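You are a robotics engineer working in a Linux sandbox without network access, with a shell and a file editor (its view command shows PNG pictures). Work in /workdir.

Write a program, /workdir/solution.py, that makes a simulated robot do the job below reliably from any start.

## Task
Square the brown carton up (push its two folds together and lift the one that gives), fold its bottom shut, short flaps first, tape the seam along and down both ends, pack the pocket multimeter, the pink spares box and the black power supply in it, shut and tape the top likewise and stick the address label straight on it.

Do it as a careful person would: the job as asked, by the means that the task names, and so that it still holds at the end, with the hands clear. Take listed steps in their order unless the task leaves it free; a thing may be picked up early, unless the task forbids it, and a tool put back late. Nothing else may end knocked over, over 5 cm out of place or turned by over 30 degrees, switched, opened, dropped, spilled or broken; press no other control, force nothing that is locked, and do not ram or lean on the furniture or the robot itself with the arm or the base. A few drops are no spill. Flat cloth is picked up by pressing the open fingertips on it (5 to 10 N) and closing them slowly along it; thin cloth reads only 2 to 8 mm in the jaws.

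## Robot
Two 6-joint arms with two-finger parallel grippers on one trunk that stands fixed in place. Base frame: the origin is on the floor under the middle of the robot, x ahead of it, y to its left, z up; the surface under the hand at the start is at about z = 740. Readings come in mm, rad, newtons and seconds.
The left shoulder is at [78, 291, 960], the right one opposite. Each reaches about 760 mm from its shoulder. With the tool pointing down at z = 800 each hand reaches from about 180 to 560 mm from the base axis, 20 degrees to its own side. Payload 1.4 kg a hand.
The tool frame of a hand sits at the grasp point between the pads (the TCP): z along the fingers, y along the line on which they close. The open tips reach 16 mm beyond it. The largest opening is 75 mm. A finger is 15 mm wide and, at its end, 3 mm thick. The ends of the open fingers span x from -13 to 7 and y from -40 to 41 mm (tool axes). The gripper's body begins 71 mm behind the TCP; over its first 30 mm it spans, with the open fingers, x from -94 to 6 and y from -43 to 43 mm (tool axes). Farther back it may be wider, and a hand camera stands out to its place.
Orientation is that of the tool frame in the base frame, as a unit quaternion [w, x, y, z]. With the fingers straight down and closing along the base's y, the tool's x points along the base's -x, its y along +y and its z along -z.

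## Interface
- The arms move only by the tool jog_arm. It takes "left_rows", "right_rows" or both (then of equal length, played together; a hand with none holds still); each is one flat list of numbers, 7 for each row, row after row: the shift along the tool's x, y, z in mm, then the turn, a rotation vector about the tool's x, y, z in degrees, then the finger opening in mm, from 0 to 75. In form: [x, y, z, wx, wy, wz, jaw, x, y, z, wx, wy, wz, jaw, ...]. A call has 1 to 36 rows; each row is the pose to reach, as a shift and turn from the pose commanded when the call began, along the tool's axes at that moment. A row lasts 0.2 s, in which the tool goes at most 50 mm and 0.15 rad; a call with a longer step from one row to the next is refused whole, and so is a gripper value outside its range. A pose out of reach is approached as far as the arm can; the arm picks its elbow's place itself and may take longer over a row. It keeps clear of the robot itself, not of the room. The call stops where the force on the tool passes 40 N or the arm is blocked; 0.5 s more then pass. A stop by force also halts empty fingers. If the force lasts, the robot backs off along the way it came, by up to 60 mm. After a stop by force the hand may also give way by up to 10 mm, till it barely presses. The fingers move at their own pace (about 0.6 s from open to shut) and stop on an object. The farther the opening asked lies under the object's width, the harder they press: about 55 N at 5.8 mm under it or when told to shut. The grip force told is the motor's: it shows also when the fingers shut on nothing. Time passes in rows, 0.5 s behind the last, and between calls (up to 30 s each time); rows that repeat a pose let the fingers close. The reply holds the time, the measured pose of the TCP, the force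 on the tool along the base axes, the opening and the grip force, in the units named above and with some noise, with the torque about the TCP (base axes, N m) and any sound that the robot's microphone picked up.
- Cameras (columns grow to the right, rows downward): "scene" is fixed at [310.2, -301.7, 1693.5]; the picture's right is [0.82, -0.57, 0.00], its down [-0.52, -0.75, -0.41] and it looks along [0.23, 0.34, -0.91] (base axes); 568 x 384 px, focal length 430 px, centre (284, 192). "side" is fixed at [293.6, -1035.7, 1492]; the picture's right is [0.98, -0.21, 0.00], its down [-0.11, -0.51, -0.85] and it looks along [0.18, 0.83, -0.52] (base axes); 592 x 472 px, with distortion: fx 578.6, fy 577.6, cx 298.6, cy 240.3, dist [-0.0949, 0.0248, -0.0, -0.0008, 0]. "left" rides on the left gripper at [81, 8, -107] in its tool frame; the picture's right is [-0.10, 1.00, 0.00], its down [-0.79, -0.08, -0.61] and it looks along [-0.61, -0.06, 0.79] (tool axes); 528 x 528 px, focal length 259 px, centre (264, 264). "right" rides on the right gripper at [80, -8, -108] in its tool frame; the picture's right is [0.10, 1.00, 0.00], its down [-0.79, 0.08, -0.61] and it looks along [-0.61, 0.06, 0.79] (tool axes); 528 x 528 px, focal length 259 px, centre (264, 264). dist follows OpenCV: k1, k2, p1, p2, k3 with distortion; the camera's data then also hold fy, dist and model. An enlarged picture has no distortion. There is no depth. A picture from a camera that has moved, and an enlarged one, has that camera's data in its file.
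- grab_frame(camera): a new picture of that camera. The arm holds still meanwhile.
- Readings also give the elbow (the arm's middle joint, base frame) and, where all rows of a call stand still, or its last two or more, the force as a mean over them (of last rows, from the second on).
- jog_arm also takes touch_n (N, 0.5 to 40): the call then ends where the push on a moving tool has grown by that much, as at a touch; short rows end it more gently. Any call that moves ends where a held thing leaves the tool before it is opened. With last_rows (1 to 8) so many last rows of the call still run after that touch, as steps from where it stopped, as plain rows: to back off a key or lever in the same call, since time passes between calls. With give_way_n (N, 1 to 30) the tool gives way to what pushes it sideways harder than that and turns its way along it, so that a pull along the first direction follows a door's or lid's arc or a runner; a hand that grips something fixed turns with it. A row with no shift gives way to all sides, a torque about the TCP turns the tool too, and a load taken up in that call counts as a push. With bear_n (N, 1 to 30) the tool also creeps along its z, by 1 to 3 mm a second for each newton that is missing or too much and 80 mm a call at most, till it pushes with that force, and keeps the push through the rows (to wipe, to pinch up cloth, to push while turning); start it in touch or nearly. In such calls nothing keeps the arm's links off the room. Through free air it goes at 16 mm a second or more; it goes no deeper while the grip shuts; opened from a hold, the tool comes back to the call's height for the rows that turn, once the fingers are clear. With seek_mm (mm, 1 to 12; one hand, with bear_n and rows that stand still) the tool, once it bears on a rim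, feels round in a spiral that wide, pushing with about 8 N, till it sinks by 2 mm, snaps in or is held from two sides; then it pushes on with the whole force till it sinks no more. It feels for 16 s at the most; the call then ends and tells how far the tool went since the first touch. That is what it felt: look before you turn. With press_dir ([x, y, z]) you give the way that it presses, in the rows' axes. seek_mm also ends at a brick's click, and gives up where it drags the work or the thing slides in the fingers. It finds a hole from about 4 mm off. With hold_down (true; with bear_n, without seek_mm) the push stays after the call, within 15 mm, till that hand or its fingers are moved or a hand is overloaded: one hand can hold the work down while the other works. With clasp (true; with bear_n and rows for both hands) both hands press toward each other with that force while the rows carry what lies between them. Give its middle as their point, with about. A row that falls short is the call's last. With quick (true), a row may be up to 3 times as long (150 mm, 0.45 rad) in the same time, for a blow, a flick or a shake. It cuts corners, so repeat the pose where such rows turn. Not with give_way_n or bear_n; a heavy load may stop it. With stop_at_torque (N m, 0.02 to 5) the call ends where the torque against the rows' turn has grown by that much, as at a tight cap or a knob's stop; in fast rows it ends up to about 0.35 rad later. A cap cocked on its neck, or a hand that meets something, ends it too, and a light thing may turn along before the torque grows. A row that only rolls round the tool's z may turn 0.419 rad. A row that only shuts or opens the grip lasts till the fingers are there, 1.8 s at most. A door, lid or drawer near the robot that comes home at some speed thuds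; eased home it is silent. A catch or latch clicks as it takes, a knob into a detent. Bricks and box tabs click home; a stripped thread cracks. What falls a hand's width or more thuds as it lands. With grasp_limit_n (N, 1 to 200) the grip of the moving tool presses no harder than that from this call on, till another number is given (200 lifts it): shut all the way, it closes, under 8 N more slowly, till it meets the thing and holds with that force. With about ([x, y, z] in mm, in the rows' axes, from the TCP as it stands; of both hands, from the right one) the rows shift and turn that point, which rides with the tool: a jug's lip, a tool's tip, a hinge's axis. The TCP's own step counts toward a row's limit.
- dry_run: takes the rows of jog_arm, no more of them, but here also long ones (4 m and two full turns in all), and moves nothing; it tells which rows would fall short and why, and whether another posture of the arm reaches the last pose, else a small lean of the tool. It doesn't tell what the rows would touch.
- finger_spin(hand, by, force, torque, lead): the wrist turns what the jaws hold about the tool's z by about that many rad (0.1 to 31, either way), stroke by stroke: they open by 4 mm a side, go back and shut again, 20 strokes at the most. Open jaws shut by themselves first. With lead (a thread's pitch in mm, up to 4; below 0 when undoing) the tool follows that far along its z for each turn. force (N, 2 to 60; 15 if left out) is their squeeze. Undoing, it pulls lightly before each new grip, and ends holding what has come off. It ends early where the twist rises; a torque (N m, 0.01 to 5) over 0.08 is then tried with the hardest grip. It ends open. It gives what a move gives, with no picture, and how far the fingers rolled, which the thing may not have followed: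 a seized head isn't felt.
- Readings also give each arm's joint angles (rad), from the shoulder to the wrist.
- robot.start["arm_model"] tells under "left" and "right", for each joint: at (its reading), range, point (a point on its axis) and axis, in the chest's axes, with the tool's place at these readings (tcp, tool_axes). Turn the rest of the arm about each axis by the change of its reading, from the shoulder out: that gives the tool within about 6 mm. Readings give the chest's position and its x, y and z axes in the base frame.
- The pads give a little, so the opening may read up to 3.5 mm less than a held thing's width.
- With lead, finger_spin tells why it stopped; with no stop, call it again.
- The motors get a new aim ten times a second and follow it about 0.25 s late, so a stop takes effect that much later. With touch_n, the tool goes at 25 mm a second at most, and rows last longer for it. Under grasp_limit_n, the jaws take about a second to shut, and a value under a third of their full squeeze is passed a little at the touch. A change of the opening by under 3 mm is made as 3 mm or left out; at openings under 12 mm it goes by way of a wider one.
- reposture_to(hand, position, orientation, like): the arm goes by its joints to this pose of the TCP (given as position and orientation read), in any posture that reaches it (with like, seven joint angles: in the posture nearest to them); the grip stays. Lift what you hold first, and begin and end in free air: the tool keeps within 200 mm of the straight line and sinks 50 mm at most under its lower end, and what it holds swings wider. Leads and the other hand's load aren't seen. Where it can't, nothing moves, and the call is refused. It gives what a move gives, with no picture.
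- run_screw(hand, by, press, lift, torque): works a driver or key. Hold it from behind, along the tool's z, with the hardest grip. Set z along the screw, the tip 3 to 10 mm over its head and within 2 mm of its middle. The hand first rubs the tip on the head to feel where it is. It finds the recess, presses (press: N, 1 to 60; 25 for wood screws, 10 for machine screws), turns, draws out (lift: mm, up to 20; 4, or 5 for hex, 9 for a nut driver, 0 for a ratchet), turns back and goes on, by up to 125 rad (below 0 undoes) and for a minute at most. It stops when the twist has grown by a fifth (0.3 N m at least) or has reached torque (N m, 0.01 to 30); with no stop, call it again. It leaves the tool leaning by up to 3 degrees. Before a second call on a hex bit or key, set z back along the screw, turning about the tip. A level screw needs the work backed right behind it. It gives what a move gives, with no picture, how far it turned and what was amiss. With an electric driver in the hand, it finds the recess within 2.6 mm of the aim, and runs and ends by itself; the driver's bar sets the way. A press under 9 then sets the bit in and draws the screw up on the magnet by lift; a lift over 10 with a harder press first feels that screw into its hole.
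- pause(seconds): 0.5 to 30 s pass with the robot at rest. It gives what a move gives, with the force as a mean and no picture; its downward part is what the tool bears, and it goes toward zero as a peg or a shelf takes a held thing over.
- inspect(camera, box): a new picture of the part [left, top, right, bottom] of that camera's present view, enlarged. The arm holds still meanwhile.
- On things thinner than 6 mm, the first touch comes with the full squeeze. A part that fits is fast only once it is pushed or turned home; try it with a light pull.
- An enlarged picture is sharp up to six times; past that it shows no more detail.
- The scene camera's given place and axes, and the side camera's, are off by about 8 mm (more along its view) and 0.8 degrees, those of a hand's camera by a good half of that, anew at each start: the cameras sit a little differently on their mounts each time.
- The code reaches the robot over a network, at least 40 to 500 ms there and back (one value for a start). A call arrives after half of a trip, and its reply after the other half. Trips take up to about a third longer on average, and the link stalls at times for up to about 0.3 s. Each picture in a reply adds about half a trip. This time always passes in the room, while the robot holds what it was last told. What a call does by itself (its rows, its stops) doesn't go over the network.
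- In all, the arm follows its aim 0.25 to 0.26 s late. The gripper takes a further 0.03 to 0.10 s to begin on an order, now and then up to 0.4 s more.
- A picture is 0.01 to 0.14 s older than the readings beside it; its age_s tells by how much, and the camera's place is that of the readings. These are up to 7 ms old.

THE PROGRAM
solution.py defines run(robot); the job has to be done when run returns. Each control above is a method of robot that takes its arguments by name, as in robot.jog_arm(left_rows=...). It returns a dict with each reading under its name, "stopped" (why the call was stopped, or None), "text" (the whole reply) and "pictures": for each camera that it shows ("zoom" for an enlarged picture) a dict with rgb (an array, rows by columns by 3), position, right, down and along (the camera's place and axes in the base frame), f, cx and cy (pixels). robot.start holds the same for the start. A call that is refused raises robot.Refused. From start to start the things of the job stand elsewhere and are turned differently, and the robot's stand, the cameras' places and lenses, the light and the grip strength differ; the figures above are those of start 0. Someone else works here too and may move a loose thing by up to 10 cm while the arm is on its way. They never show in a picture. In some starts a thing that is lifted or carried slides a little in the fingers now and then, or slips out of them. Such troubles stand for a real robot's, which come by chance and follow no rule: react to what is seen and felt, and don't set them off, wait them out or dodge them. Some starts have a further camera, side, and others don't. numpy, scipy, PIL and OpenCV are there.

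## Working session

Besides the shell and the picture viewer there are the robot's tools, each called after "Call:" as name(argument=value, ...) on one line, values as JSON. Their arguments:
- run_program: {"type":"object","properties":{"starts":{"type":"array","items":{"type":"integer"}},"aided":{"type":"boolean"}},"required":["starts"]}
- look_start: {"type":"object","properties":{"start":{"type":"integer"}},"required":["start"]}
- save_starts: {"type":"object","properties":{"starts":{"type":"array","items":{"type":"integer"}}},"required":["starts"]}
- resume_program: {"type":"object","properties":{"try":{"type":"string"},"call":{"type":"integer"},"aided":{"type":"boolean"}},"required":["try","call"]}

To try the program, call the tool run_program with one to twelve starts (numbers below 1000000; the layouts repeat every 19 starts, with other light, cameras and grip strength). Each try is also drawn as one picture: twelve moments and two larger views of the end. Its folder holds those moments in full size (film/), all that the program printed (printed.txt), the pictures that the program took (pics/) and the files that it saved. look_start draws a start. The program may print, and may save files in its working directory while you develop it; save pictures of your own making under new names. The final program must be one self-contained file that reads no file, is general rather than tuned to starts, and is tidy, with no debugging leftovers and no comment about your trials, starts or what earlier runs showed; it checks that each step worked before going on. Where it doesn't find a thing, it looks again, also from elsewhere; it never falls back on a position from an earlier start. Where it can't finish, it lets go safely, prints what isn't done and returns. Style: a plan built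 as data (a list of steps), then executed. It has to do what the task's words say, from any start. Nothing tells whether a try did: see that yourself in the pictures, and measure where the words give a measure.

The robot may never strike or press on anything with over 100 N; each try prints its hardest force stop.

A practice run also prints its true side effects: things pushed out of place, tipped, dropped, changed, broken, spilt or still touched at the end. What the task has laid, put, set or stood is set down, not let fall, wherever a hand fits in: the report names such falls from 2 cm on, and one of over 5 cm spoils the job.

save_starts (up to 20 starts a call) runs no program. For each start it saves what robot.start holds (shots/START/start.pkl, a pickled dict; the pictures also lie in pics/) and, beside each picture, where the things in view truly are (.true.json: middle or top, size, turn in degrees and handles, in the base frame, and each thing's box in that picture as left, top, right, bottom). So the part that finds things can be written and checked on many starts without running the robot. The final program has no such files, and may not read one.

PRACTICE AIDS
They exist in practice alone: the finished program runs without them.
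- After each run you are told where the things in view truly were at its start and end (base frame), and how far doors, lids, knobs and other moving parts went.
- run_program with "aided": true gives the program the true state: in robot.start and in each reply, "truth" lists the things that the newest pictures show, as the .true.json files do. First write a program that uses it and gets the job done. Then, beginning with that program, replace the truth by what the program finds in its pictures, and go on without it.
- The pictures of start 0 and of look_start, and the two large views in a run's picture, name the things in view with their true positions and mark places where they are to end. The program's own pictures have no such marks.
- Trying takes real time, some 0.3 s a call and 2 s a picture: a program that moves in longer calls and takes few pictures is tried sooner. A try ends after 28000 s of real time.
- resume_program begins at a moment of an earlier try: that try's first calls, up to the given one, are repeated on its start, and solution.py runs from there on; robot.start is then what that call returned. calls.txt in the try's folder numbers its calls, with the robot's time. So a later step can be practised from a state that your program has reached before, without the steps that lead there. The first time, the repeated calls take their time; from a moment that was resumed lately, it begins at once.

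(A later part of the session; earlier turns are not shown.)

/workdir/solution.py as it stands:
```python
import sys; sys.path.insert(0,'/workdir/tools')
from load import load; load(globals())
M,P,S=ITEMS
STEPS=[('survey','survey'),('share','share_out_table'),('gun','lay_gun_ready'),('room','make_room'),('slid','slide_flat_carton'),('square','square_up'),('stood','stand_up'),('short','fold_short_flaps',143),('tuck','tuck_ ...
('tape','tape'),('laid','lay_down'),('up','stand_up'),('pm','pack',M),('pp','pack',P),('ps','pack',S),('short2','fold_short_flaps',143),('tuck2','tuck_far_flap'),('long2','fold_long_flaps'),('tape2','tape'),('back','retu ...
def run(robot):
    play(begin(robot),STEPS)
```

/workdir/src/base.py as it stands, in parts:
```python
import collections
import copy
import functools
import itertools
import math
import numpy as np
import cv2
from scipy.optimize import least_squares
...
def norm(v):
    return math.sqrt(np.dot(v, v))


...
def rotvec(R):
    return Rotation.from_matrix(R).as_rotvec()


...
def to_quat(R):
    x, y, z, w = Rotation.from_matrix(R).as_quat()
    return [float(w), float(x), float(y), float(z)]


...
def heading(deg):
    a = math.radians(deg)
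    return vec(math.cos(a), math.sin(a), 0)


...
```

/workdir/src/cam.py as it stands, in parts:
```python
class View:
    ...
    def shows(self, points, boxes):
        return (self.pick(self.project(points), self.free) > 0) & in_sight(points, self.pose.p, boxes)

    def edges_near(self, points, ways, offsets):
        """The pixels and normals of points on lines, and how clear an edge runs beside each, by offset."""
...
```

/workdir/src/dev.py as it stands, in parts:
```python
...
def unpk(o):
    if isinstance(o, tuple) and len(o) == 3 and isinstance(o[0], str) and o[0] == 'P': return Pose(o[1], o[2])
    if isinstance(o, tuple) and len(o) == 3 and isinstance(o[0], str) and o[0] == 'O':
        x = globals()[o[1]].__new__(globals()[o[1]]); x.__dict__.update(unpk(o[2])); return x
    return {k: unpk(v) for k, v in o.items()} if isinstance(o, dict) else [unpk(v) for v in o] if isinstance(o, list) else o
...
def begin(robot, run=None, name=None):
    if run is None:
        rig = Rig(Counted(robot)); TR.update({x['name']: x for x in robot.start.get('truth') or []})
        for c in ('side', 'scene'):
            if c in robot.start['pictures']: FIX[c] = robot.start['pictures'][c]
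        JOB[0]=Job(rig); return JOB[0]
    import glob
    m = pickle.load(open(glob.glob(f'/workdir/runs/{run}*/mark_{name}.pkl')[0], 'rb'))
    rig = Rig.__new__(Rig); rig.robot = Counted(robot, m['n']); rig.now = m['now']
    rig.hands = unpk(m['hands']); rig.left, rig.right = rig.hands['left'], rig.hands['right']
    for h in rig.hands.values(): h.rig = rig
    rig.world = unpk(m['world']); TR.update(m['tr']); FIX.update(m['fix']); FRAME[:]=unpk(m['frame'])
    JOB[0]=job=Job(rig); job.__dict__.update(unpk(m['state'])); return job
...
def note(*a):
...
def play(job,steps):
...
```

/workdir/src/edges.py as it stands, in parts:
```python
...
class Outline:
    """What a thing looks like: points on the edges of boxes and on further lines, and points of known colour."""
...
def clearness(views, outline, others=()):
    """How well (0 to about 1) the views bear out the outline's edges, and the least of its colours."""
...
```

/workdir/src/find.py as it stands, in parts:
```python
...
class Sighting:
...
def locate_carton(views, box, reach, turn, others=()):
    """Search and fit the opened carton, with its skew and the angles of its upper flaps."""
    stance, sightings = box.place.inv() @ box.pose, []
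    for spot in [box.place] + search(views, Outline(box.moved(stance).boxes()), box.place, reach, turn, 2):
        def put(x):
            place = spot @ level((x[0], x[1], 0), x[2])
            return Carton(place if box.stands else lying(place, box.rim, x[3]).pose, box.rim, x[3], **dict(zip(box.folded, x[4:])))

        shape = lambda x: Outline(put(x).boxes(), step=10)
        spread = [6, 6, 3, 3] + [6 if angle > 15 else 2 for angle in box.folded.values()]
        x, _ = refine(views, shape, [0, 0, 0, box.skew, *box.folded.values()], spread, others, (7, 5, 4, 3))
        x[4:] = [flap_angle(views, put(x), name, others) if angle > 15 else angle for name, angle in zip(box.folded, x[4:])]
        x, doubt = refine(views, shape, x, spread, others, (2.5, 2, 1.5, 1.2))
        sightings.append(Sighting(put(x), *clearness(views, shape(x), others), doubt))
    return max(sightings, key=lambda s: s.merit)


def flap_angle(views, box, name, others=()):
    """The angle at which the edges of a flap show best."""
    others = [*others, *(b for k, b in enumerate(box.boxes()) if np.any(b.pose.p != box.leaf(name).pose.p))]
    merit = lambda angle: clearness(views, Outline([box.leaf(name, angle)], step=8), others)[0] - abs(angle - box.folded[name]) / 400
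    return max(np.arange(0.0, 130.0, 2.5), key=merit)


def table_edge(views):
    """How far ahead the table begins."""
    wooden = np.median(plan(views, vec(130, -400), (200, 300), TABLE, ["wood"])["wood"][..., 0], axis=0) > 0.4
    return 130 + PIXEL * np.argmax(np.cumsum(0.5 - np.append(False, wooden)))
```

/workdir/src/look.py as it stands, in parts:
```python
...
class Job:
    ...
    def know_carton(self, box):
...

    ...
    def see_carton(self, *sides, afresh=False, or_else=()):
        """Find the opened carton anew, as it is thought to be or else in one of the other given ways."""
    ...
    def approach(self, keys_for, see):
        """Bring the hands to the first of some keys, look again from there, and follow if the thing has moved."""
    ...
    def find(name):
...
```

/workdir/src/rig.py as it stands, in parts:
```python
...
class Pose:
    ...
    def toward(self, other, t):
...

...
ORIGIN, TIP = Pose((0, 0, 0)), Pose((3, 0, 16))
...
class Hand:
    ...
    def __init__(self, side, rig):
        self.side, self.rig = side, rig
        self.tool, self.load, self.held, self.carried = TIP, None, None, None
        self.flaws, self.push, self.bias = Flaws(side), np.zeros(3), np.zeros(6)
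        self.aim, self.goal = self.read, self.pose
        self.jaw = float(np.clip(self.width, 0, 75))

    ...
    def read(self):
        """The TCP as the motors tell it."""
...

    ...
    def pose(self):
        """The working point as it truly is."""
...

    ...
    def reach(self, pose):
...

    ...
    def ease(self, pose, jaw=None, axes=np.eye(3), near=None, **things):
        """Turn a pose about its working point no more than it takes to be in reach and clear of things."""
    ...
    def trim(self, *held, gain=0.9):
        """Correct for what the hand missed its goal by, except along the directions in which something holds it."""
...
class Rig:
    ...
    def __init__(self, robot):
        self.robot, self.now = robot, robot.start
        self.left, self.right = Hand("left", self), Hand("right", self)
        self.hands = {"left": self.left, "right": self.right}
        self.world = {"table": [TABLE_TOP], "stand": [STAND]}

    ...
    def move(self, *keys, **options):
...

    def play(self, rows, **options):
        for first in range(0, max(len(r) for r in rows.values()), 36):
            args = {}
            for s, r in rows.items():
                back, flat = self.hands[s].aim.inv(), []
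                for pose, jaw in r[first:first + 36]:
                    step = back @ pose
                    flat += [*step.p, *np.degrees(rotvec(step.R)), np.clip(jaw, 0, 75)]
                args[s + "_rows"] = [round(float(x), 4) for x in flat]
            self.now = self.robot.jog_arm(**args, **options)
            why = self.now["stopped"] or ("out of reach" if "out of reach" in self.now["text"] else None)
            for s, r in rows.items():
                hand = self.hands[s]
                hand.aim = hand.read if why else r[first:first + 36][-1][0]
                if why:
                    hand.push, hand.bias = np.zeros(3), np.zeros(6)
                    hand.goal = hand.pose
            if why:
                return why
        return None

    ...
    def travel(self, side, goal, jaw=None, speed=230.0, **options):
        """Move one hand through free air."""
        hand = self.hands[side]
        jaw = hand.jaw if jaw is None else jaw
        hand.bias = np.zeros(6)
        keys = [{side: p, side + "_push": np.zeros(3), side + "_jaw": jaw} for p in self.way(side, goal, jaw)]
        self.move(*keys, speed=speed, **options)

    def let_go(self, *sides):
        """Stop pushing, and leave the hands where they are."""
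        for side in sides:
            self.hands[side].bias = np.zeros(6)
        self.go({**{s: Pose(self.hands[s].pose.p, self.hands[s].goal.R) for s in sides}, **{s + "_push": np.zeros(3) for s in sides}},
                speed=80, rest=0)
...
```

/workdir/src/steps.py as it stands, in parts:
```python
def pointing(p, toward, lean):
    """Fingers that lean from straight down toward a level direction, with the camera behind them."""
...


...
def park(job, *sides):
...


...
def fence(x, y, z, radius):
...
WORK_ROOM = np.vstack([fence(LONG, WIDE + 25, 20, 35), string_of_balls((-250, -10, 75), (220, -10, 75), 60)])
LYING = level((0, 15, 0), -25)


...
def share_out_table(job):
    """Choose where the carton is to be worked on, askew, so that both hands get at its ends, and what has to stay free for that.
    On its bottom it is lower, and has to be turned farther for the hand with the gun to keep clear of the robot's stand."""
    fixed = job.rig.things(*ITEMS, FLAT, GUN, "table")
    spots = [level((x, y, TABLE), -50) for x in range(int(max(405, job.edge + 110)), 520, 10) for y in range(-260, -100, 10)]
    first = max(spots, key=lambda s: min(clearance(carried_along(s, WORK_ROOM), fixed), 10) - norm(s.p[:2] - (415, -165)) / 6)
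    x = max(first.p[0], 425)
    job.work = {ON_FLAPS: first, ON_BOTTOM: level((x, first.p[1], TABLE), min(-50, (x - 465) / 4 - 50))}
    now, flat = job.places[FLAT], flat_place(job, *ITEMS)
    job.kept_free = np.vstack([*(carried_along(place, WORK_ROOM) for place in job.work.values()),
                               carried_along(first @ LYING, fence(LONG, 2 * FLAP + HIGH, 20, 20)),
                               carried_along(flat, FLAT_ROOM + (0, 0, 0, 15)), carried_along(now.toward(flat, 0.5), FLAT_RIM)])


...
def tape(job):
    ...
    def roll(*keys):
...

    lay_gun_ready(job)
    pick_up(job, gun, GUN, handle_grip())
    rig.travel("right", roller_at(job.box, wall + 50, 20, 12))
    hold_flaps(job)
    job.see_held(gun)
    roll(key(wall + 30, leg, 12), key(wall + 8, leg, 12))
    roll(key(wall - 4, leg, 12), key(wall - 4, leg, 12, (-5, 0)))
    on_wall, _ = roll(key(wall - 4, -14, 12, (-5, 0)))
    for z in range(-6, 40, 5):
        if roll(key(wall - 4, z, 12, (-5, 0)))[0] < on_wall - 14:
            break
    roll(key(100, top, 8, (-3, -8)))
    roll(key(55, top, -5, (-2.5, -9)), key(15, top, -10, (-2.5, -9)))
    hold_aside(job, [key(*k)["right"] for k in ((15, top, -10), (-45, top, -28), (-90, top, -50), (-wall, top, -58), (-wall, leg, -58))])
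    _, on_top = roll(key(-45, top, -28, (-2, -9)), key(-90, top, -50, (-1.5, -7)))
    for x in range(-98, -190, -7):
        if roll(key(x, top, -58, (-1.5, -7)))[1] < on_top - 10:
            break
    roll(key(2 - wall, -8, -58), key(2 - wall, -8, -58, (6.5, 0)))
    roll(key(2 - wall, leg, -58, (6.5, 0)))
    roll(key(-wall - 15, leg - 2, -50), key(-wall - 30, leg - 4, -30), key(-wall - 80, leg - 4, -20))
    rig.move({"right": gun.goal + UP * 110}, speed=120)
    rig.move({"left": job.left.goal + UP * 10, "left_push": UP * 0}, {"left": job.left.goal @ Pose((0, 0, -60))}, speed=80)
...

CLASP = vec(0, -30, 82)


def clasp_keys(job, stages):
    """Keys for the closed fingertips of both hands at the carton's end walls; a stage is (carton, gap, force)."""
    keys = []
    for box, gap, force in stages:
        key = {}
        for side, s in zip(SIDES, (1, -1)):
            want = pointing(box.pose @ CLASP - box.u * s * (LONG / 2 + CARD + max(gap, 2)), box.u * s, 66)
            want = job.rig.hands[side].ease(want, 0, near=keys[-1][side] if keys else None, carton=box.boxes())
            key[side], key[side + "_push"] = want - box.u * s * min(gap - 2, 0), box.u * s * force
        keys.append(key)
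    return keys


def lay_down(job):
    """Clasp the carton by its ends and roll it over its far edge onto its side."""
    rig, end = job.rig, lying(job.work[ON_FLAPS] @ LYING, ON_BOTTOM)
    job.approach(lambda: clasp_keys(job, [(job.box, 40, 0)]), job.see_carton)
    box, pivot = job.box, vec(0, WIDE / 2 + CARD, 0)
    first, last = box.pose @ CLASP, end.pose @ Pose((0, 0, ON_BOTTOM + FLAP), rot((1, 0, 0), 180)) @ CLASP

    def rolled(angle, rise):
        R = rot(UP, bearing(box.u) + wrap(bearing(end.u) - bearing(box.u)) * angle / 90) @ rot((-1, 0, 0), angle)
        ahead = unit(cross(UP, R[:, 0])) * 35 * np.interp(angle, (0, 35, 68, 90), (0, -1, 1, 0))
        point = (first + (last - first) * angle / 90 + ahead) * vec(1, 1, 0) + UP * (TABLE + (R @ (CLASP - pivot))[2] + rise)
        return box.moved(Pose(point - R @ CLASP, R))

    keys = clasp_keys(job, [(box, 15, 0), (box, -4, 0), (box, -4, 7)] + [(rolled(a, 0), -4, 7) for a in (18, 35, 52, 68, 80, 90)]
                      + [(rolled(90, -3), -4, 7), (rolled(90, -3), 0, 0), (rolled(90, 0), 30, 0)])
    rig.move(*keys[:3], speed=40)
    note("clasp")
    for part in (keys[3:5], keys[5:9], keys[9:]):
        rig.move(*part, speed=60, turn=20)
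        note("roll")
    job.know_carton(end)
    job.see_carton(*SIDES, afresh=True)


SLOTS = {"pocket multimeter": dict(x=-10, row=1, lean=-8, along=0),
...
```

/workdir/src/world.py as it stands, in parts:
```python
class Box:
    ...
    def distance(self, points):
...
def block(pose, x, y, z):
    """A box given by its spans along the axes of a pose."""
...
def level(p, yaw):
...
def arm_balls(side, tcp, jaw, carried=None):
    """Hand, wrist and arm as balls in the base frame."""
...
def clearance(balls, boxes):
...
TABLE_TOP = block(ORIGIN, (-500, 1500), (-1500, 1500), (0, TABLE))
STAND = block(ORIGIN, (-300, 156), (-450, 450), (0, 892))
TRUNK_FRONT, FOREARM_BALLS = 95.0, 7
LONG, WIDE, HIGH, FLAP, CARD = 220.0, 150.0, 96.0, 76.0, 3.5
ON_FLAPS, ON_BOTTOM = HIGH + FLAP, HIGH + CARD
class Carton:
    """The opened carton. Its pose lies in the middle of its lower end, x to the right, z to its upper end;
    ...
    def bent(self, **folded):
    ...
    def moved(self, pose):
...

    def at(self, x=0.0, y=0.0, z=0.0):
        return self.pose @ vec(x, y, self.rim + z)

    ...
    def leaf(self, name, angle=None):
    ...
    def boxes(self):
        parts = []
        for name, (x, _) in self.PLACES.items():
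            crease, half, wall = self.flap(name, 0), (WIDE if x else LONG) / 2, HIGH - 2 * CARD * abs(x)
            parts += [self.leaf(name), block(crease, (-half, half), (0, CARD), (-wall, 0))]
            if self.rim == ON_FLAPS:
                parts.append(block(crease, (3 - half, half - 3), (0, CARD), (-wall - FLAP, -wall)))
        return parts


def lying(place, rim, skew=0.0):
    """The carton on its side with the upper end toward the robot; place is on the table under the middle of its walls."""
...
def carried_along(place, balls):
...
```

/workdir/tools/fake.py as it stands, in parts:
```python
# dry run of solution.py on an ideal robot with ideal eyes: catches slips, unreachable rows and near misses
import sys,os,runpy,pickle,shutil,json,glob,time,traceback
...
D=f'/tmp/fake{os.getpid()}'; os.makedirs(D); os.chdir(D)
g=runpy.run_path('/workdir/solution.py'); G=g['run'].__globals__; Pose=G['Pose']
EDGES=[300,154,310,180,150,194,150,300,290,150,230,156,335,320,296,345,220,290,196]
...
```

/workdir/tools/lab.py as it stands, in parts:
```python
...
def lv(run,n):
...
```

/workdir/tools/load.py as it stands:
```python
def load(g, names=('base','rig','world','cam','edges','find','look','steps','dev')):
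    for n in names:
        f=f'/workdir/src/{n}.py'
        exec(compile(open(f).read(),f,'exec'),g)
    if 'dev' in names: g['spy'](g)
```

View /workdir/v/a.png

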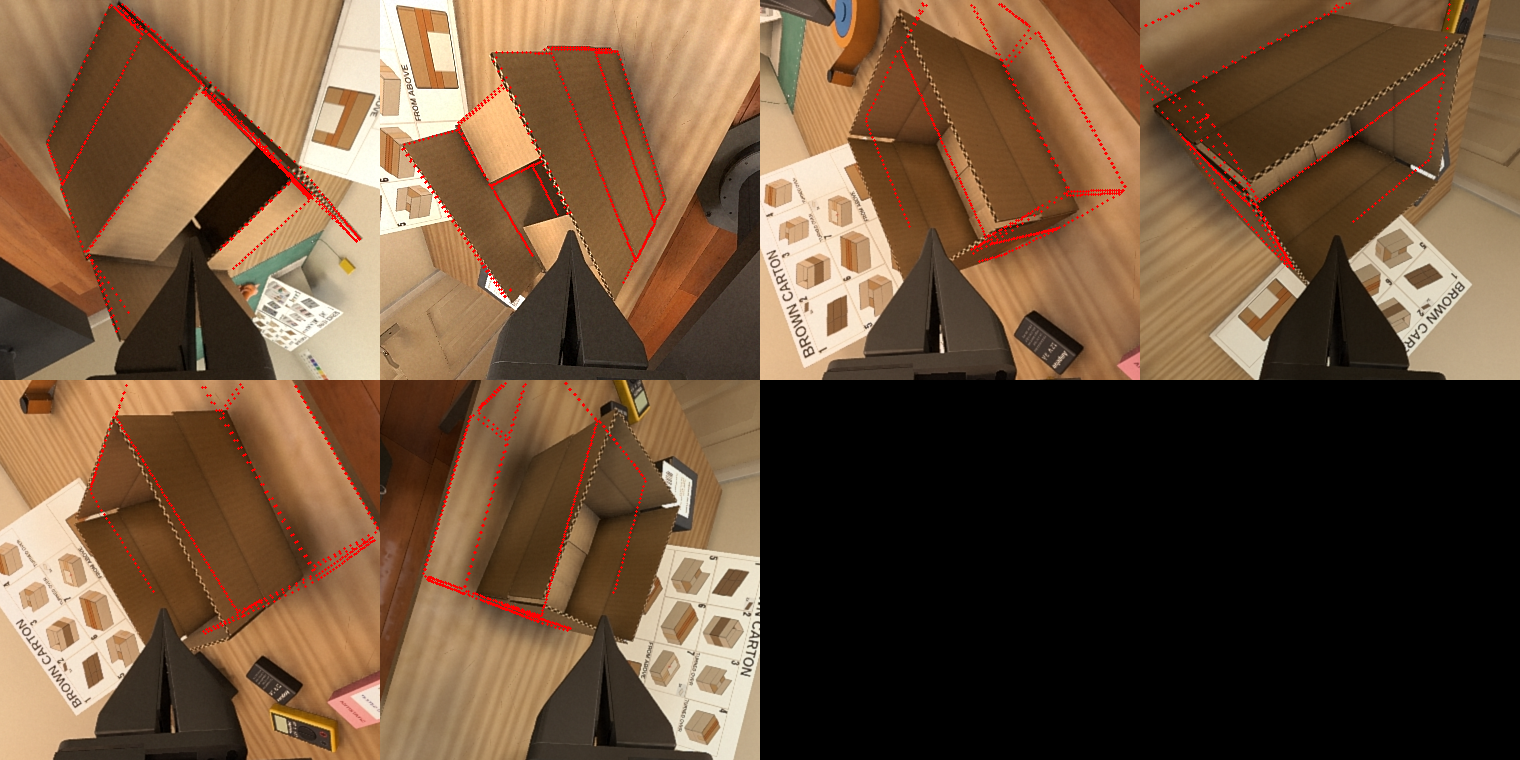

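```bash
cd /workdir
cat > /tmp/w/ds.py <<'E'
exec(open('/workdir/tools/lab.py').read())
import re
def cases(runs):
    for d in runs:
        L_=open(d+'/log.txt').read(); run=d.split('/')[-1]
        for m in re.finditer(r'see box p(\d+)',L_):
            n=int(m.group(1)); V=[lv(run,n)]
            try:
                w=lv(run,n+1)
                if w.d['now']['clock']==V[0].d['now']['clock'] and 'held' not in glob.glob(f'{d}/p{n+1:03d}_*png')[0]: V.append(w)
            except Exception: pass
            box=V[0].d['box']; T=V[0].d['truth']; end='bottom' if box.rim==ON_FLAPS else 'top'
            if not box.stands or max(box.folded.values())<15: continue
            a={k:T[f'brown carton {k} {end} flap'] for k in('left','right','front','back') if f'brown carton {k} {end} flap' in T}
            if len(a)<4: continue
            F=V[0].d['frame'][0]; tr={}
            for x in a.values():
                q=box.pose.inv()@(F@np.array(x['centre'],float)); k=min(Carton.PLACES,key=lambda k:norm(box.pose.inv()@box.leaf(k,x['now']).pose.p-q)); tr[k]=x['now']
            if len(tr)==4: yield run,n,V,box,tr
if __name__=='__main__':
    C=[]
    for run,n,V,box,tr in cases(sorted(glob.glob('/workdir/runs/049*')+glob.glob('/workdir/runs/05*'))):
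        s=locate_carton(V,box,120,30,V[0].others)
        C.append((run,n,len(V),pk(s.found),tr)); print(run,n,len(V),round(s.edges,2),*[f'{s.found.folded[k]:.0f}/{tr[k]:.0f}' for k in Carton.PLACES])
    pickle.dump(C,open('/tmp/w/cases.pkl','wb'))
E
python3 /tmp/w/ds.py
```

```text
049_start0 46 2 0.49 96/95 94/94 -1/-2 -0/-2
049_start0 48 2 0.59 96/95 94/94 -2/-2 -1/-2
049_start0 50 2 0.51 96/94 88/88 -2/-1 32/31
049_start0 52 2 0.52 97/94 90/88 -1/-1 32/31Traceback (most recent call last):
  File "/tmp/w/ds.py", line 22, in <module>
    for run,n,V,box,tr in cases(sorted(glob.glob('/workdir/runs/049*')+glob.glob('/workdir/runs/05*'))):
                          ~~~~~^^^^^^^^^^^^^^^^^^^^^^^^^^^^^^^^^^^^^^^^^^^^^^^^^^^^^^^^^^^^^^^^^^^^^^^^
  File "/tmp/w/ds.py", line 12, in cases
    box=V[0].d['box']; T=V[0].d['truth']; end='bottom' if box.rim==ON_FLAPS else 'top'
                                                          ^^^^^^^
AttributeError: 'NoneType' object has no attribute 'rim'
```

```bash
cd /workdir; sed -i "s/            box=V\[0\].d\['box'\]; T=V\[0\].d\['truth'\]; end=/            if V[0].d['box'] is None: continue\n            box=V[0].d['box']; T=V[0].d['truth']; end=/" /tmp/w/ds.py; python3 /tmp/w/ds.py | tail -n +5
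```

```text
049_start16 54 2 0.58 92/90 86/86 -0/0 0/0
049_start16 56 2 0.57 92/90 87/86 -2/0 0/0
049_start16 58 2 0.52 90/90 86/87 -3/-1 33/31
049_start16 60 2 0.56 93/90 89/87 -3/-1 32/31
049_start7 46 2 0.54 90/89 86/87 2/0 1/1
049_start7 48 2 0.56 90/89 87/87 2/0 0/1
049_start7 50 2 0.52 91/89 87/87 -1/-1 32/32
049_start7 52 2 0.49 88/89 88/87 -2/-1 32/32
050_start0 46 2 0.55 93/91 86/87 1/0 2/0
050_start0 48 2 0.6 92/91 87/87 -0/0 1/0
050_start0 50 2 0.53 92/91 88/88 -1/-1 31/31
050_start0 52 2 0.54 94/91 89/88 -1/-1 32/31
050_start0 54 2 0.59 93/91 89/89 46/46 53/53
050_start0 58 1 0.47 55/91 89/89 46/46 52/53
050_start0 62 2 0.47 90/91 107/90 87/90 87/90
050_start10 55 2 0.48 17/92 87/86 -1/0 1/1
050_start16 54 2 0.56 93/92 85/85 -0/0 1/1
050_start16 56 2 0.62 93/92 85/85 -1/0 1/1
050_start16 58 2 0.53 93/92 87/87 -2/-1 31/31
050_start16 60 2 0.52 95/92 57/87 -2/-1 33/31
050_start16 62 2 0.6 93/92 89/89 42/42 55/53
050_start16 67 1 0.54 92/92 88/89 41/42 53/53
050_start16 72 2 0.51 92/92 108/90 92/90 92/90
050_start16 74 2 0.49 92/92 108/90 92/90 92/90
```

```bash
cd /workdir; cat > /tmp/w/a.py <<'E'
exec(open('/workdir/tools/lab.py').read())
C=pickle.load(open('/tmp/w/cases.pkl','rb')); A=np.arange(0,130,2.5); res=collections.defaultdict(list)
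for run,n,k,b,tr in C:
    V=[lv(run,n+i) for i in range(k)]; box=unpk(b); box=box.bent(**tr)
    for name in box.folded:
        if tr[name]<15 or (name in SIDES and tr['near']>15): continue
        others=[*V[0].others,*(x for x in box.boxes() if np.any(x.pose.p!=box.leaf(name).pose.p))]; M=collections.defaultdict(list)
        for a in A:
            leaf=box.leaf(name,a); o=Outline([leaf],step=8); q=leaf.pose.inv()@o.points; S=[];F=[]
            for v in V:
                kk=v.shows(o.points,[leaf,*others])
                if kk.any():
                    st=v.edges_near(o.points[kk],o.ways[kk],vec(-1.2,0,1.2,-7,-5,5,7))[2]; S+=list(st[:,:3].max(1)-np.maximum(st[:,3:].mean(1),0)); F+=list(q[kk,2]>FLAP/2-1)
            S,F=np.array(S),np.array(F,bool)
            M['mean'].append(S.sum()/(len(S)+10)); M['free'].append(S[F].sum()/(F.sum()+10)); M['freesum'].append((S[F]-0.15).sum()/40); M['sum'].append((S-.15).sum()/150); M['mix'].append(S[F].sum()/(F.sum()+10)+S[~F].sum()/((~F).sum()+10)/2)
        for key,m in M.items():
            m=np.array(m); near=np.abs(A-tr[name])<7; res[key].append(m[near].max()-m[~near].max())
for k,r in res.items(): print(k,np.round(sorted(r)[:8],2).tolist(),round(np.median(r),2))
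E
python3 /tmp/w/a.py
```

```text
mean [-0.2, -0.16, -0.12, -0.08, -0.06, -0.02, -0.02, -0.0] 0.23
free [-0.26, -0.22, -0.19, -0.14, -0.07, -0.06, -0.05, 0.0] 0.3
freesum [-0.43, -0.27, -0.25, -0.14, -0.09, -0.02, -0.01, 0.0] 0.35
sum [-0.08, -0.07, -0.03, -0.02, -0.02, -0.01, -0.01, -0.0] 0.18
mix [-0.18, -0.17, -0.17, -0.16, -0.08, -0.07, -0.04, 0.0] 0.38
```

```bash
cd /workdir; python3 - <<'E'
p='src/steps.py'; s=open(p).read()
old=s[s.index('    on_wall, _ = roll(key(wall - 4, -14'):s.index('    roll(key(55, top, -5')]
new='''    roll(key(wall - 4, -16, 12, (-5, 0.7)), key(wall - 4, -5, 12, (-4, 1)))
    roll(key(wall, 0, 12, (-1, 1)), key(wall - 3, top, 10, (-0.5, 0.5)), key(104, top + 5, 8))
    for _ in range(3):
        if norm(gun.miss) > 4:
            gun.trim()
            roll(key(104, top + 5, 8))
    roll(key(104, top - 2, 8), key(104, top - 2, 8, (0, -8)))
    gun.bias = np.zeros(6)
    roll(key(85, top, 3, (-1.3, -9)))
'''
s=s.replace(old,new)
s=s.replace("roll(key(55, top, -5, (-2.5, -9)), key(15, top, -10, (-2.5, -9)))","roll(key(55, top, -5, (-1.3, -9)), key(10, top, -10, (-1.3, -9)))")
s=s.replace("key(-45, top, -28, (-2, -9))","key(-45, top, -28, (-1.5, -9))")
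old=s[s.index('CLASP = vec'):s.index('SLOTS = ')]
new='''def clasp_keys(job, stages):
    """Keys for the closed fingertips of both hands at the carton's end walls; a stage is (carton, point on its axis, gap, force)."""
    keys = []
    for box, point, gap, force in stages:
        key = {}
        for side, s in zip(SIDES, (1, -1)):
            want = pointing(point - box.u * s * (LONG / 2 + CARD + max(gap, 2)), box.u * s, 66)
            want = job.rig.hands[side].ease(want, 0, near=keys[-1][side] if keys else None, carton=box.boxes())
            key[side], key[side + "_push"] = want - box.u * s * min(gap - 2, 0), box.u * s * force
        keys.append(key)
    return keys


def turn_over(job):
    """Clasp the carton below its middle and lift it: it swings over between the fingertips, and is set down on its taped end."""
    rig, clasp = job.rig, vec(0, -14, 88)
    job.approach(lambda: clasp_keys(job, [(job.box, job.box.pose @ clasp, 40, 0)]), job.see_carton)
    box, end = job.box, Carton(job.work[ON_BOTTOM], ON_BOTTOM)
    first, last = box.pose @ clasp, end.pose @ vec(0, -clasp[1], ON_BOTTOM + FLAP - clasp[2])

    def stage(part, ahead, height, gap=-4, force=7):
        turned = box.moved(box.pose.toward(end.pose, part))
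        return turned, (first + (last - first) * part + turned.t * ahead) * vec(1, 1, 0) + UP * (TABLE + height), gap, force

    keys = clasp_keys(job, [stage(0, 0, 88, 15, 0), stage(0, 0, 88, -4, 0), stage(0, 0, 88),
                            stage(0.2, -30, 116), stage(0.4, 20, 130), stage(0.7, -20, 150), stage(1, -55, 150),
                            stage(1, -45, 125), stage(1, -20, 108), stage(1, 0, 88), stage(1, 0, 88, 0, 0), stage(1, 0, 90, 30, 0)])
    rig.move(*keys[:3], speed=40)
    note("clasp")
    for part in (keys[3:4], keys[4:5], keys[5:7], keys[7:8], keys[8:10], keys[10:]):
        rig.move(*part, speed=55, turn=20, rest=3)
        note("roll")
    job.know_carton(end)
    job.see_carton(*SIDES, afresh=True, or_else=[lying(end.place, ON_BOTTOM)])


'''
s=s.replace(old,new)
s=s.replace("""carried_along(first @ LYING, fence(LONG, 2 * FLAP + HIGH, 20, 20)),""","""carried_along(first, fence(LONG, 2 * FLAP + HIGH, 20, 20)),""")
s=s.replace("LYING = level((0, 15, 0), -25)\n","")
open(p,'w').write(s)
p='src/world.py'; s=open(p).read()
s=s.replace('''(-wall - FLAP, -wall)))
        return parts''','''(-wall - FLAP, -wall)))
        if self.rim == ON_BOTTOM:
            parts.append(block(self.pose, (-LONG / 2, LONG / 2), (-WIDE / 2, WIDE / 2), (0, 2 * CARD)))
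        return parts''')
open(p,'w').write(s)
p='src/find.py'; s=open(p).read()
old=s[s.index('def flap_angle'):s.index('def table_edge')]
new='''def flap_angle(views, box, name, others=()):
    """The angle at which the edges of a flap show best, its free edge above all; in doubt, the one that is expected."""
    others = [*others, *(b for b in box.boxes() if np.any(b.pose.p != box.leaf(name).pose.p))]

    def merit(angle):
        leaf = box.leaf(name, angle)
        end = Outline(lines=[leaf.pose @ (leaf.half * [(-1, y, 1), (1, y, 1)]) for y in (-1, 1)], step=8)
        return (clearness(views, end, [leaf, *others])[0] + clearness(views, Outline([leaf], step=8), others)[0]) / 1.5

    return max(np.arange(0.0, 130.0, 2.5), key=lambda angle: merit(angle) - np.clip(abs(angle - box.folded[name]) - 5, 0, 25) / 100)


'''
s=s.replace(old,new)
s=s.replace('''        x[4:] = [flap_angle(views, put(x), name, others) if angle > 15 else angle for name, angle in zip(box.folded, x[4:])]
''','''        x[4:] = [flap_angle(views, put(x).bent(**box.folded), name, others) if name in box.loose() else angle
                 for name, angle in box.folded.items()]
''')
s=s.replace('''spread = [6, 6, 3, 3] + [6 if angle > 15 else 2 for angle in box.folded.values()]''','''spread = [6, 6, 3, 3] + [6 if name in box.loose() else 2 for name in box.folded]''')
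open(p,'w').write(s)
p='src/world.py'; s=open(p).read()
s=s.replace('''    def at(self, x=0.0, y=0.0, z=0.0):''','''    def loose(self):
        """The flaps that have been bent and lie uppermost."""
        bent = [name for name, angle in self.folded.items() if angle > 15]
        return [name for name in bent if name not in SIDES] or bent

    def at(self, x=0.0, y=0.0, z=0.0):''')
open(p,'w').write(s)
p='solution.py'; s=open(p).read()
s=s.replace("('laid','lay_down'),('up','stand_up'),","('up','turn_over'),")
open(p,'w').write(s)
E
python3 /tmp/w/ds.py | awk '{bad=0; for(i=5;i<=8;i++){split($i,a,"/"); if((a[1]-a[2])^2>25) bad=1}; if(bad) print}'
cat > /tmp/w/probe.py <<'E'
import sys; sys.path.insert(0,'/workdir/tools')
from load import load; load(globals())
def run(robot):
    job=begin(robot); rig=job.rig; park(job,*SIDES); dice=np.random.default_rng(0); out=[]
    for side,s in (('left',1),('right',-1)):
        h=rig.hands[side]; n=0
        while n<130:
            p=pointing(vec(dice.uniform(230,400),s*dice.uniform(-120,250),dice.uniform(760,930)),heading(-s*dice.uniform(10,90)),dice.uniform(30,85))
            p=Pose(p.p,p.R@rot(UP,dice.uniform(-70,70))); t=p@h.tool.inv(); B=arm_balls(side,t,0); c=clearance(B,[STAND])
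            if h.reach(p)<0.25 or not -10<c<50: continue
            n+=1; d=h.aim.inv()@t
            r=robot.dry_run(**{side+'_rows':[round(float(x),3) for x in [*d.p,*np.degrees(rotvec(d.R)),0]]})
            out.append((side,c,B[np.argmin(STAND.distance(B[:,:3])-B[:,3])],r['text'],B))
    pickle.dump(out,open('probe.pkl','wb'))
E
cp solution.py /tmp/w/sol_full.py; cp /tmp/w/probe.py solution.py
```

```text
050_start0 62 2 0.42 54/91 89/90 86/90 87/90
050_start16 62 2 0.57 94/92 57/89 42/42 55/53
050_start16 74 2 0.49 92/92 108/90 88/90 88/90
```

Call:
run_program(starts=[4])

```text
start 4: the program ran to its end; ended at 66 s after 262 calls; force stops 0; side effects: none; picture: runs/051_start4/film.png
truly, at the start (base frame, mm): brown carton middle [326.0, -242.0, 742.0], turned -75.0 degrees; pocket multimeter middle [271.0, 73.0, 754.0], turned 87.0 degrees; brown carton inside top [285.0, -253.0, 818.0], turned -75.0 degrees; pink spares box middle [249.0, -14.0, 754.0], turned -81.0 degrees; black power supply middle [408.0, 108.0, 755.0], turned 172.0 degrees; address label middle [492.0, 10.0, 815.0], turned -82.0 degrees; brown carton left wall middle [317.0, -209.0, 748.0], turned to 2.0 degrees (shut 90.0, open 0.0); brown carton left bottom flap middle [237.0, -230.0, 748.0], turned to 0.0 degrees (shut 90.0, open 0.0); brown carton front bottom flap middle [242.0, -265.0, 742.0], turned to 0.0 degrees (shut 90.0, open 0.0); brown carton left top flap middle [396.0, -187.0, 748.0], turned to 0.0 degrees (shut 90.0, open 0.0); brown carton front top flap middle [409.0, -220.0, 742.0], turned to 0.0 degrees (shut 90.0, open 0.0); brown carton back wall middle [365.0, -387.0, 751.0], turned to 178.0 degrees (shut 90.0, open 0.0); brown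 carton back bottom flap middle [282.0, -410.0, 751.0], turned to 0.0 degrees (shut 90.0, open 0.0); brown carton back top flap middle [448.0, -365.0, 751.0], turned to 0.0 degrees (shut 90.0, open 0.0); brown carton right bottom flap middle [295.0, -443.0, 744.0], turned to -0.0 degrees (shut 90.0, open 0.0); brown carton right top flap middle [454.0, -400.0, 744.0], turned to -0.0 degrees (shut 90.0, open 0.0)
truly, at the end (base frame, mm): brown carton middle [326.0, -242.0, 742.0], turned -75.0 degrees; pocket multimeter middle [271.0, 73.0, 754.0], turned 87.0 degrees; brown carton inside top [285.0, -253.0, 818.0], turned -75.0 degrees; pink spares box middle [249.0, -14.0, 754.0], turned -81.0 degrees; black power supply middle [408.0, 108.0, 755.0], turned 172.0 degrees; address label middle [492.0, 10.0, 815.0], turned -82.0 degrees; brown carton right bottom flap middle [295.0, -443.0, 744.0], turned to -0.0 degrees (shut 90.0, open 0.0); brown carton back bottom flap middle [282.0, -410.0, 751.0], turned to 0.0 degrees (shut 90.0, open 0.0); blue tape gun middle [389.0, -559.0, 769.0], turned -4.0 degrees; brown carton back wall middle [365.0, -387.0, 751.0], turned to 178.0 degrees (shut 90.0, open 0.0); brown carton right top flap middle [454.0, -400.0, 744.0], turned to -0.0 degrees (shut 90.0, open 0.0); brown carton back top flap middle [448.0, -365.0, 751.0], turned to 0.0 degrees (shut 90.0, open 0.0); brown carton front bottom flap middle [242.0, -265.0, 742.0], turned to 0.0 degrees (shut 90.0, open 0.0); brown carton left bottom flap middle [237.0, -230.0, 748.0], turned to 0.0 degrees (shut 90.0, open 0.0); brown carton left wall middle [317.0, -209.0, 748.0], turned to 2.0 degrees (shut 90.0, open 0.0); brown carton front top flap middle [409.0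, -220.0, 742.0], turned to 0.0 degrees (shut 90.0, open 0.0)
truly, parts that move: brown carton left wall turns from 90 (shut) to 0 (open) degrees: 2 at the start, 2 to 2 on the way, 2 at the end; brown carton left bottom flap turns from 90 (shut) to 0 (open) degrees: 0 at the start, 0 to 0 on the way, 0 at the end; brown carton front bottom flap turns from 90 (shut) to 0 (open) degrees: 0 at the start, 0 to 0 on the way, 0 at the end; brown carton left top flap turns from 90 (shut) to 0 (open) degrees: 0 at the start, 0 to 0 on the way, 0 at the end; brown carton front top flap turns from 90 (shut) to 0 (open) degrees: 0 at the start, 0 to 0 on the way, 0 at the end; brown carton back wall turns from 90 (shut) to 0 (open) degrees: 178 at the start, 178 to 178 on the way, 178 at the end; brown carton back bottom flap turns from 90 (shut) to 0 (open) degrees: 0 at the start, 0 to 0 on the way, 0 at the end; brown carton back top flap turns from 90 (shut) to 0 (open) degrees: 0 at the start, 0 to 0 on the way, 0 at the end
```

```bash
cd /workdir; cp /tmp/w/sol_full.py solution.py; cat > /tmp/w/a.py <<'E'
exec(open('/workdir/tools/lab.py').read())
import re
O=pickle.load(open('/workdir/runs/051_start4/probe.pkl','rb'))
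print(collections.Counter(re.sub(r'[-\d.]+','#',o[3])[:150] for o in O).most_common(6))
bad=np.array(["body" in o[3] for o in O]); c=np.array([o[1] for o in O])
for lo in range(-10,50,5): k=(c>=lo)&(c<lo+5); print(lo,k.sum(),bad[k].sum(),end=' | ')
print()
for o in sorted([o for o,b in zip(O,bad) if b],key=lambda o:-o[1])[:8]: print(o[0],round(o[1]),o[2].round(),o[3][-60:].replace('\n',' '))
for o in sorted([o for o,b in zip(O,bad) if not b],key=lambda o:o[1])[:8]: print('ok',o[0],round(o[1]),o[2].round())
best=[]
for x in range(140,190,4):
  for z in range(880,930,4):
    S=block(ORIGIN,(-300,x),(-450,450),(0,z)); c=np.array([clearance(o[4],[S]) for o in O])
    for m in range(-10,30,3): best.append((int(np.sum((c<m)!=bad)),x,z,m))
print(sorted(best)[:6])
E
python3 /tmp/w/a.py
```

```text
[('every row is in reach', 227), ("right hand would fall short: row # (row #: the arm would meet the robot's body; short by # mm and # rad; no clear posture reaches the last pose from h", 16), ("left hand would fall short: row # (row #: the arm would meet the robot's body; short by # mm and # rad; no clear posture reaches the last pose from he", 12), ("left hand would fall short: row # (row #: the arm would meet the robot's body; short by # mm and # rad; another posture of the arm reaches the last po", 3), ("right hand would fall short: row # (row #: the arm would meet the robot's body; short by # mm and # rad; another posture of the arm reaches the last p", 2)]
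-10 18 7 | -5 16 7 | 0 16 8 | 5 20 3 | 10 20 4 | 15 18 0 | 20 24 2 | 25 21 1 | 30 31 0 | 35 28 0 | 40 24 1 | 45 24 0 | 
right 40 [ 143. -298.  951.   19.] l turned by [-0.244, 0.087, -0.035] rad about the base axes)
right 28 [ 200. -173.  909.   19.]  0.82 rad; another posture of the arm reaches the last pose)
right 25 [ 113. -283.  936.   19.] ol turned by [-0.489, 0.07, -0.175] rad about the base axes)
left 24 [109. 237. 935.  19.] ool turned by [0.209, 0.157, 0.052] rad about the base axes)
left 15 [190. 102. 822.  19.] 0.209 rad; another posture of the arm reaches the last pose)
left 13 [188. -54. 824.  19.] 0.157 rad; another posture of the arm reaches the last pose)
right 11 [ 186. -183.  835.   19.] 0.157 rad; another posture of the arm reaches the last pose)
left 10 [203.  16. 922.  46.] 0.227 rad; another posture of the arm reaches the last pose)
ok left -9 [163.   7. 898.  19.]
ok left -8 [166. 111. 893.  19.]
ok right -8 [ 164. -101.  899.   19.]
ok right -8 [ 167. -308.  891.   19.]
ok right -8 [ 158. -108.  903.   19.]
ok left -8 [149.   4. 903.  19.]
ok left -7 [180.   6. 922.  46.]
ok left -7 [162. 249. 902.  19.]
[(15, 176, 880, -10), (15, 180, 880, -10), (16, 172, 880, -10), (17, 168, 880, -10), (17, 168, 880, -7), (17, 172, 880, -7)]
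```

```bash
cd /workdir; cat > /tmp/w/a.py <<'E'
exec(open('/workdir/tools/lab.py').read())
import re
O=pickle.load(open('/workdir/runs/051_start4/probe.pkl','rb'))
bad=np.array(["body" in o[3] for o in O]); short=np.array([float((re.findall(r'short by ([\d.]+) mm',o[3]) or [0])[0]) for o in O])
S=[block(ORIGIN,(-300,168),(-450,450),(0,884))]+[block(ORIGIN,(0,125),(s*240,s*360),(0,1010)) for s in(-1,1)]
c=np.array([clearance(o[4],S) for o in O])
for lo in range(-20,40,5): k=(c>=lo)&(c<lo+5); print(lo,k.sum(),bad[k].sum(),end=' | ')
print()
for i in np.argsort(-c*bad)[:8]:
    B=O[i][4]; print(O[i][0],round(c[i]),short[i],B[np.argmin(np.min([s.distance(B[:,:3]) for s in S],0)-B[:,3])].round())
E
python3 /tmp/w/a.py
```

```text
-20 6 5 | -15 16 13 | -10 10 4 | -5 14 4 | 0 18 3 | 5 21 0 | 10 23 0 | 15 24 0 | 20 28 1 | 25 15 0 | 30 35 0 | 35 24 0 | 
right 22 192.0 [ 200. -173.  909.   19.]
left 3 63.0 [190. 102. 822.  19.]
left 1 144.0 [188. -51. 770.  19.]
left 1 87.0 [188. -54. 824.  19.]
right 24 0.0 [205.  41. 895.  15.]
right 14 0.0 [ 131. -208.  938.   19.]
right 18 0.0 [134. -16. 921.  19.]
right 10 0.0 [ 188. -202.  906.   19.]
```

```bash
cd /workdir; python3 - <<'E'
p='src/world.py'; s=open(p).read()
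s=s.replace("STAND = block(ORIGIN, (-300, 156), (-450, 450), (0, 892))","STAND = [block(ORIGIN, (-300, 168), (-450, 450), (0, 884)), *(block(ORIGIN, (0, 120), (s * 245, s * 355), (0, 1005)) for s in (-1, 1))]")
open(p,'w').write(s)
p='src/base.py'; s=open(p).read()
s=s.replace("import math\n","import math\nimport re\n")
open(p,'w').write(s)
p='src/rig.py'; s=open(p).read()
s=s.replace('"stand": [STAND]','"stand": STAND')
s=s.replace('''            why = self.now["stopped"] or ("out of reach" if "out of reach" in self.now["text"] else None)
            for s, r in rows.items():
                hand = self.hands[s]
''','''            short = [float(a) + 100 * float(b) for a, b in re.findall(r"short by ([\\d.]+) mm and ([\\d.]+) rad", self.now["text"])]
            why = self.now["stopped"] or ("out of reach" if max(short, default=0) > 9 else None)
            for s, r in rows.items():
                hand = self.hands[s]
                hand.astray = hand.astray or bool(why or short)
''')
s=s.replace('''        self.move(*keys, speed=speed, **options)
''','''        self.move(*keys, speed=speed, **options)
        if hand.astray:
            with contextlib.suppress(self.robot.Refused):
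                self.now = self.robot.reposture_to(hand=side, position=hand.aim.p.tolist(), orientation=to_quat(hand.aim.R),
                                                   like=self.now[side + "_joint angles"])
                hand.astray = False
''')
s=s.replace("self.aim, self.goal = self.read, self.pose\n","self.aim, self.goal, self.astray = self.read, self.pose, False\n")
open(p,'w').write(s)
p='src/base.py'; s=open(p).read()
s=s.replace("import copy\n","import contextlib\nimport copy\n")
open(p,'w').write(s)
p='src/dev.py'; s=open(p).read()
s=s.replace("for h in rig.hands.values(): h.rig = rig\n","for h in rig.hands.values(): h.rig = rig; h.__dict__.setdefault('astray',False)\n")
s=s.replace("rig.world = unpk(m['world']);","rig.world = {**unpk(m['world']),'stand':STAND};")
open(p,'w').write(s)
E
sed -i 's/\[STAND\]/STAND/' /tmp/w/m2.py; sed -i "s/^for yaw in .*/for yaw in (-50,-55,-60,-65):/; s/  for x,y in .*/  for x,y in ((410,-170),(425,-170),(445,-170),(465,-170)):/; s/    print(yaw.*/    print(yaw,x,y,round(clearance(g.balls(roller_at(box,*K[4]),22),STAND)),best(box)[0],end=' | ')/" /tmp/w/m2.py; python3 /tmp/w/m2.py; echo; grep -n "reposture" /tmp/w/steps_old.py src/*.py | head -3; python3 -c "
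import pickle; s=pickle.load(open('/workdir/shots/0/start.pkl','rb')); print(list(s))"; (python3 tools/fake.py 0 > /tmp/w/f1.txt 2>&1 & python3 tools/fake.py 16 > /tmp/w/f2.txt 2>&1; wait); cat /tmp/w/f1.txt /tmp/w/f2.txt
```

```text
-50 410 -170 -5 1.7 | -50 425 -170 -5 1.7 | -50 445 -170 4 1.69 | -50 465 -170 20 1.69 | -55 410 -170 -5 1.7 | -55 425 -170 2 1.69 | -55 445 -170 19 1.69 | -55 465 -170 25 1.51 | -60 410 -170 5 1.56 | -60 425 -170 19 1.51 | -60 445 -170 25 1.46 | -60 465 -170 25 0.74 | -65 410 -170 23 1.19 | -65 425 -170 25 0.74 | -65 445 -170 25 0.52 | -65 465 -170 28 -0.01 | 
src/rig.py:306:                self.now = self.robot.reposture_to(hand=side, position=hand.aim.p.tolist(), orientation=to_quat(hand.aim.R),
['stopped', 'text', 'clock', 'left_position', 'left_orientation', 'left_force', 'left_wrist_torque', 'left_grip_width', 'left_finger_force', 'left_joint angles', 'left_elbow', 'right_position', 'right_orientation', 'right_force', 'right_wrist_torque', 'right_grip_width', 'right_finger_force', 'right_joint angles', 'right_elbow', 'chest position', 'chest axes', 'pictures', 'arm_model']
0 955s cpu35 [ 410. -170.] 
16 1012s cpu36 [ 415. -170.] 
```

```bash
cd /workdir; cat > tools/go.py <<'E'
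# go.py [RUN MARK [LAST]]: write the dev solution.py (from the start, or resumed at a mark) and print the call number
import sys,re,glob
STEPS="""M,P,S=ITEMS
STEPS=[('survey','survey'),('share','share_out_table'),('gun','lay_gun_ready'),('room','make_room'),('slid','slide_flat_carton'),('square','square_up'),('stood','stand_up'),('short','fold_short_flaps',143),('tuck','tuck_far_flap'),('long','fold_long_flaps'),
('tape','tape'),('up','turn_over'),('pm','pack',M),('pp','pack',P),('ps','pack',S),('short2','fold_short_flaps',143),('tuck2','tuck_far_flap'),('long2','fold_long_flaps'),('tape2','tape'),('back','return_gun'),('label','stick_label')]
N=[s[0] for s in STEPS]
"""
a=sys.argv[1:]; src="import sys; sys.path.insert(0,'/workdir/tools')\nfrom load import load; load(globals())\n"+STEPS+"def run(robot):\n"
if len(a)<2: src+=f"    play(begin(robot),STEPS[:N.index('{a[0] if a else 'label'}')+1])\n"
else:
    src+=f"    play(begin(robot,'{a[0]}','{a[1]}'),STEPS[N.index('{a[1]}')+1:N.index('{a[2] if a[2:] else 'label'}')+1])\n"
    print(re.findall(f'MARK {a[1]} call \\d+',open(glob.glob(f'/workdir/runs/{a[0]}*/log.txt')[0]).read()))
open('/workdir/solution.py','w').write(src)
E
python3 tools/go.py 050_start0 long back; cat > tools/l.sh <<'E'
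#!/bin/bash
# l.sh RUN [from-pattern] [to-pattern]: compact log
for d in /workdir/runs/$1*; do echo "== ${d##*/}"; sed -n "/${2:-.}/,/${3:-ZZZZ}/p" $d/log.txt | sed -E "s/ (${X:-lB|rB|fB|kB|lw})=[0-9-]+//g; s/ (kt|ft|lt|rt)=-?[0-3]\b//g; s/rip(, rip)+/rip+/; s/ +/ /g" | cut -c1-${W:-140}; grep -A14 Traceback $d/printed.txt | tail -5; done
E
chmod +x tools/l.sh
```

```text
['MARK long call 169']
```

Call:
resume_program(try="050_start0", call=169, aided=true)

```text
start 0: the program ran to its end; ended at 698 s after 87 calls; force stops 0; side effects: none; picture: runs/052_start0/film.png
truly, at the start (base frame, mm): pocket multimeter middle [516.0, 271.0, 754.0], turned -132.0 degrees; brown carton inside top [474.0, -66.0, 818.0], turned -89.0 degrees; pink spares box middle [389.0, 198.0, 754.0], turned 136.0 degrees; black power supply middle [501.0, 120.0, 755.0], turned 1.0 degrees; address label middle [629.0, 182.0, 815.0], turned -87.0 degrees; brown carton front bottom flap middle [430.0, -67.0, 742.0], turned to 0.0 degrees (shut 90.0, open 0.0); brown carton left bottom flap middle [433.0, -32.0, 748.0], turned to 0.0 degrees (shut 90.0, open 0.0); brown carton back bottom flap middle [432.0, -217.0, 751.0], turned to 0.0 degrees (shut 90.0, open 0.0); brown carton right bottom flap middle [436.0, -252.0, 744.0], turned to -0.0 degrees (shut 90.0, open 0.0); brown carton left wall middle [516.0, -31.0, 748.0], turned to 2.0 degrees (shut 90.0, open 0.0); brown carton back wall middle [518.0, -216.0, 751.0], turned to 178.0 degrees (shut 90.0, open 0.0); brown carton right wall middle [519.0, -251.0, 744.0], turned to 2.0 degrees (shut 90.0, open 0.0); brown carton left top flap middle [598.0, -29.0, 748.0], turned to 0.0 degrees (shut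 90.0, open 0.0); brown carton front top flap middle [602.0, -65.0, 742.0], turned to 0.0 degrees (shut 90.0, open 0.0); brown carton back top flap middle [605.0, -214.0, 751.0], turned to 0.0 degrees (shut 90.0, open 0.0); brown carton right top flap middle [601.0, -250.0, 744.0], turned to -0.0 degrees (shut 90.0, open 0.0)
truly, at the end (base frame, mm): brown carton middle [500.0, -133.0, 790.0], turned -63.0 degrees; pocket multimeter middle [445.0, 54.0, 754.0], turned -130.0 degrees; brown carton inside top [432.0, -168.0, 748.0], turned -63.0 degrees; pink spares box middle [389.0, 198.0, 754.0], turned 136.0 degrees; black power supply middle [501.0, 120.0, 755.0], turned 1.0 degrees; address label middle [629.0, 182.0, 815.0], turned -87.0 degrees; brown carton left wall middle [382.0, -72.0, 790.0], turned to 87.4 degrees (shut 90.0, open 0.0); brown carton left top flap middle [382.0, -72.0, 872.0], turned to -0.0 degrees (shut 90.0, open 0.0); brown carton left bottom flap middle [401.0, -105.0, 746.0], turned to 90.0 degrees (shut 90.0, open 0.0); brown carton front bottom flap middle [466.0, -150.0, 742.0], turned to 90.3 degrees (shut 90.0, open 0.0); brown carton back bottom flap middle [401.0, -192.0, 742.0], turned to 90.3 degrees (shut 90.0, open 0.0); brown carton front top flap middle [500.0, -133.0, 876.0], turned to 0.8 degrees (shut 90.0, open 0.0); brown carton back wall middle [367.0, -209.0, 790.0], turned to 92.6 degrees (shut 90.0, open 0.0); brown carton back top flap middle [367.0, -209.0, 876.0], turned to 0.4 degrees (shut 90.0, open 0.0); label feeder middle [655.0, 184.0, 777.0], turned -87.0 degrees; brown carton right bottom flap middle [466.0, -237.0, 746.0], turned to 90.0 degrees (shut 90.0, open 0.0)
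truly, parts that move: brown carton front bottom flap turns from 90 (shut) to 0 (open) degrees: 0 at the start, -4 to 90.4 on the way, 90.3 at the end; brown carton left bottom flap turns from 90 (shut) to 0 (open) degrees: 0 at the start, 0 to 150.4 on the way, 90 at the end; brown carton back bottom flap turns from 90 (shut) to 0 (open) degrees: 0 at the start, -2.1 to 90.4 on the way, 90.3 at the end; brown carton right bottom flap turns from 90 (shut) to 0 (open) degrees: -0 at the start, -0 to 143 on the way, 90 at the end; brown carton left wall turns from 90 (shut) to 0 (open) degrees: 2 at the start, 2 to 135 on the way, 87.4 at the end; brown carton back wall turns from 90 (shut) to 0 (open) degrees: 178 at the start, 45 to 178 on the way, 92.6 at the end; brown carton right wall turns from 90 (shut) to 0 (open) degrees: 2 at the start, 2 to 135 on the way, 87.4 at the end; brown carton left top flap turns from 90 (shut) to 0 (open) degrees: 0 at the start, 0 to 0 on the way, -0 at the end
```

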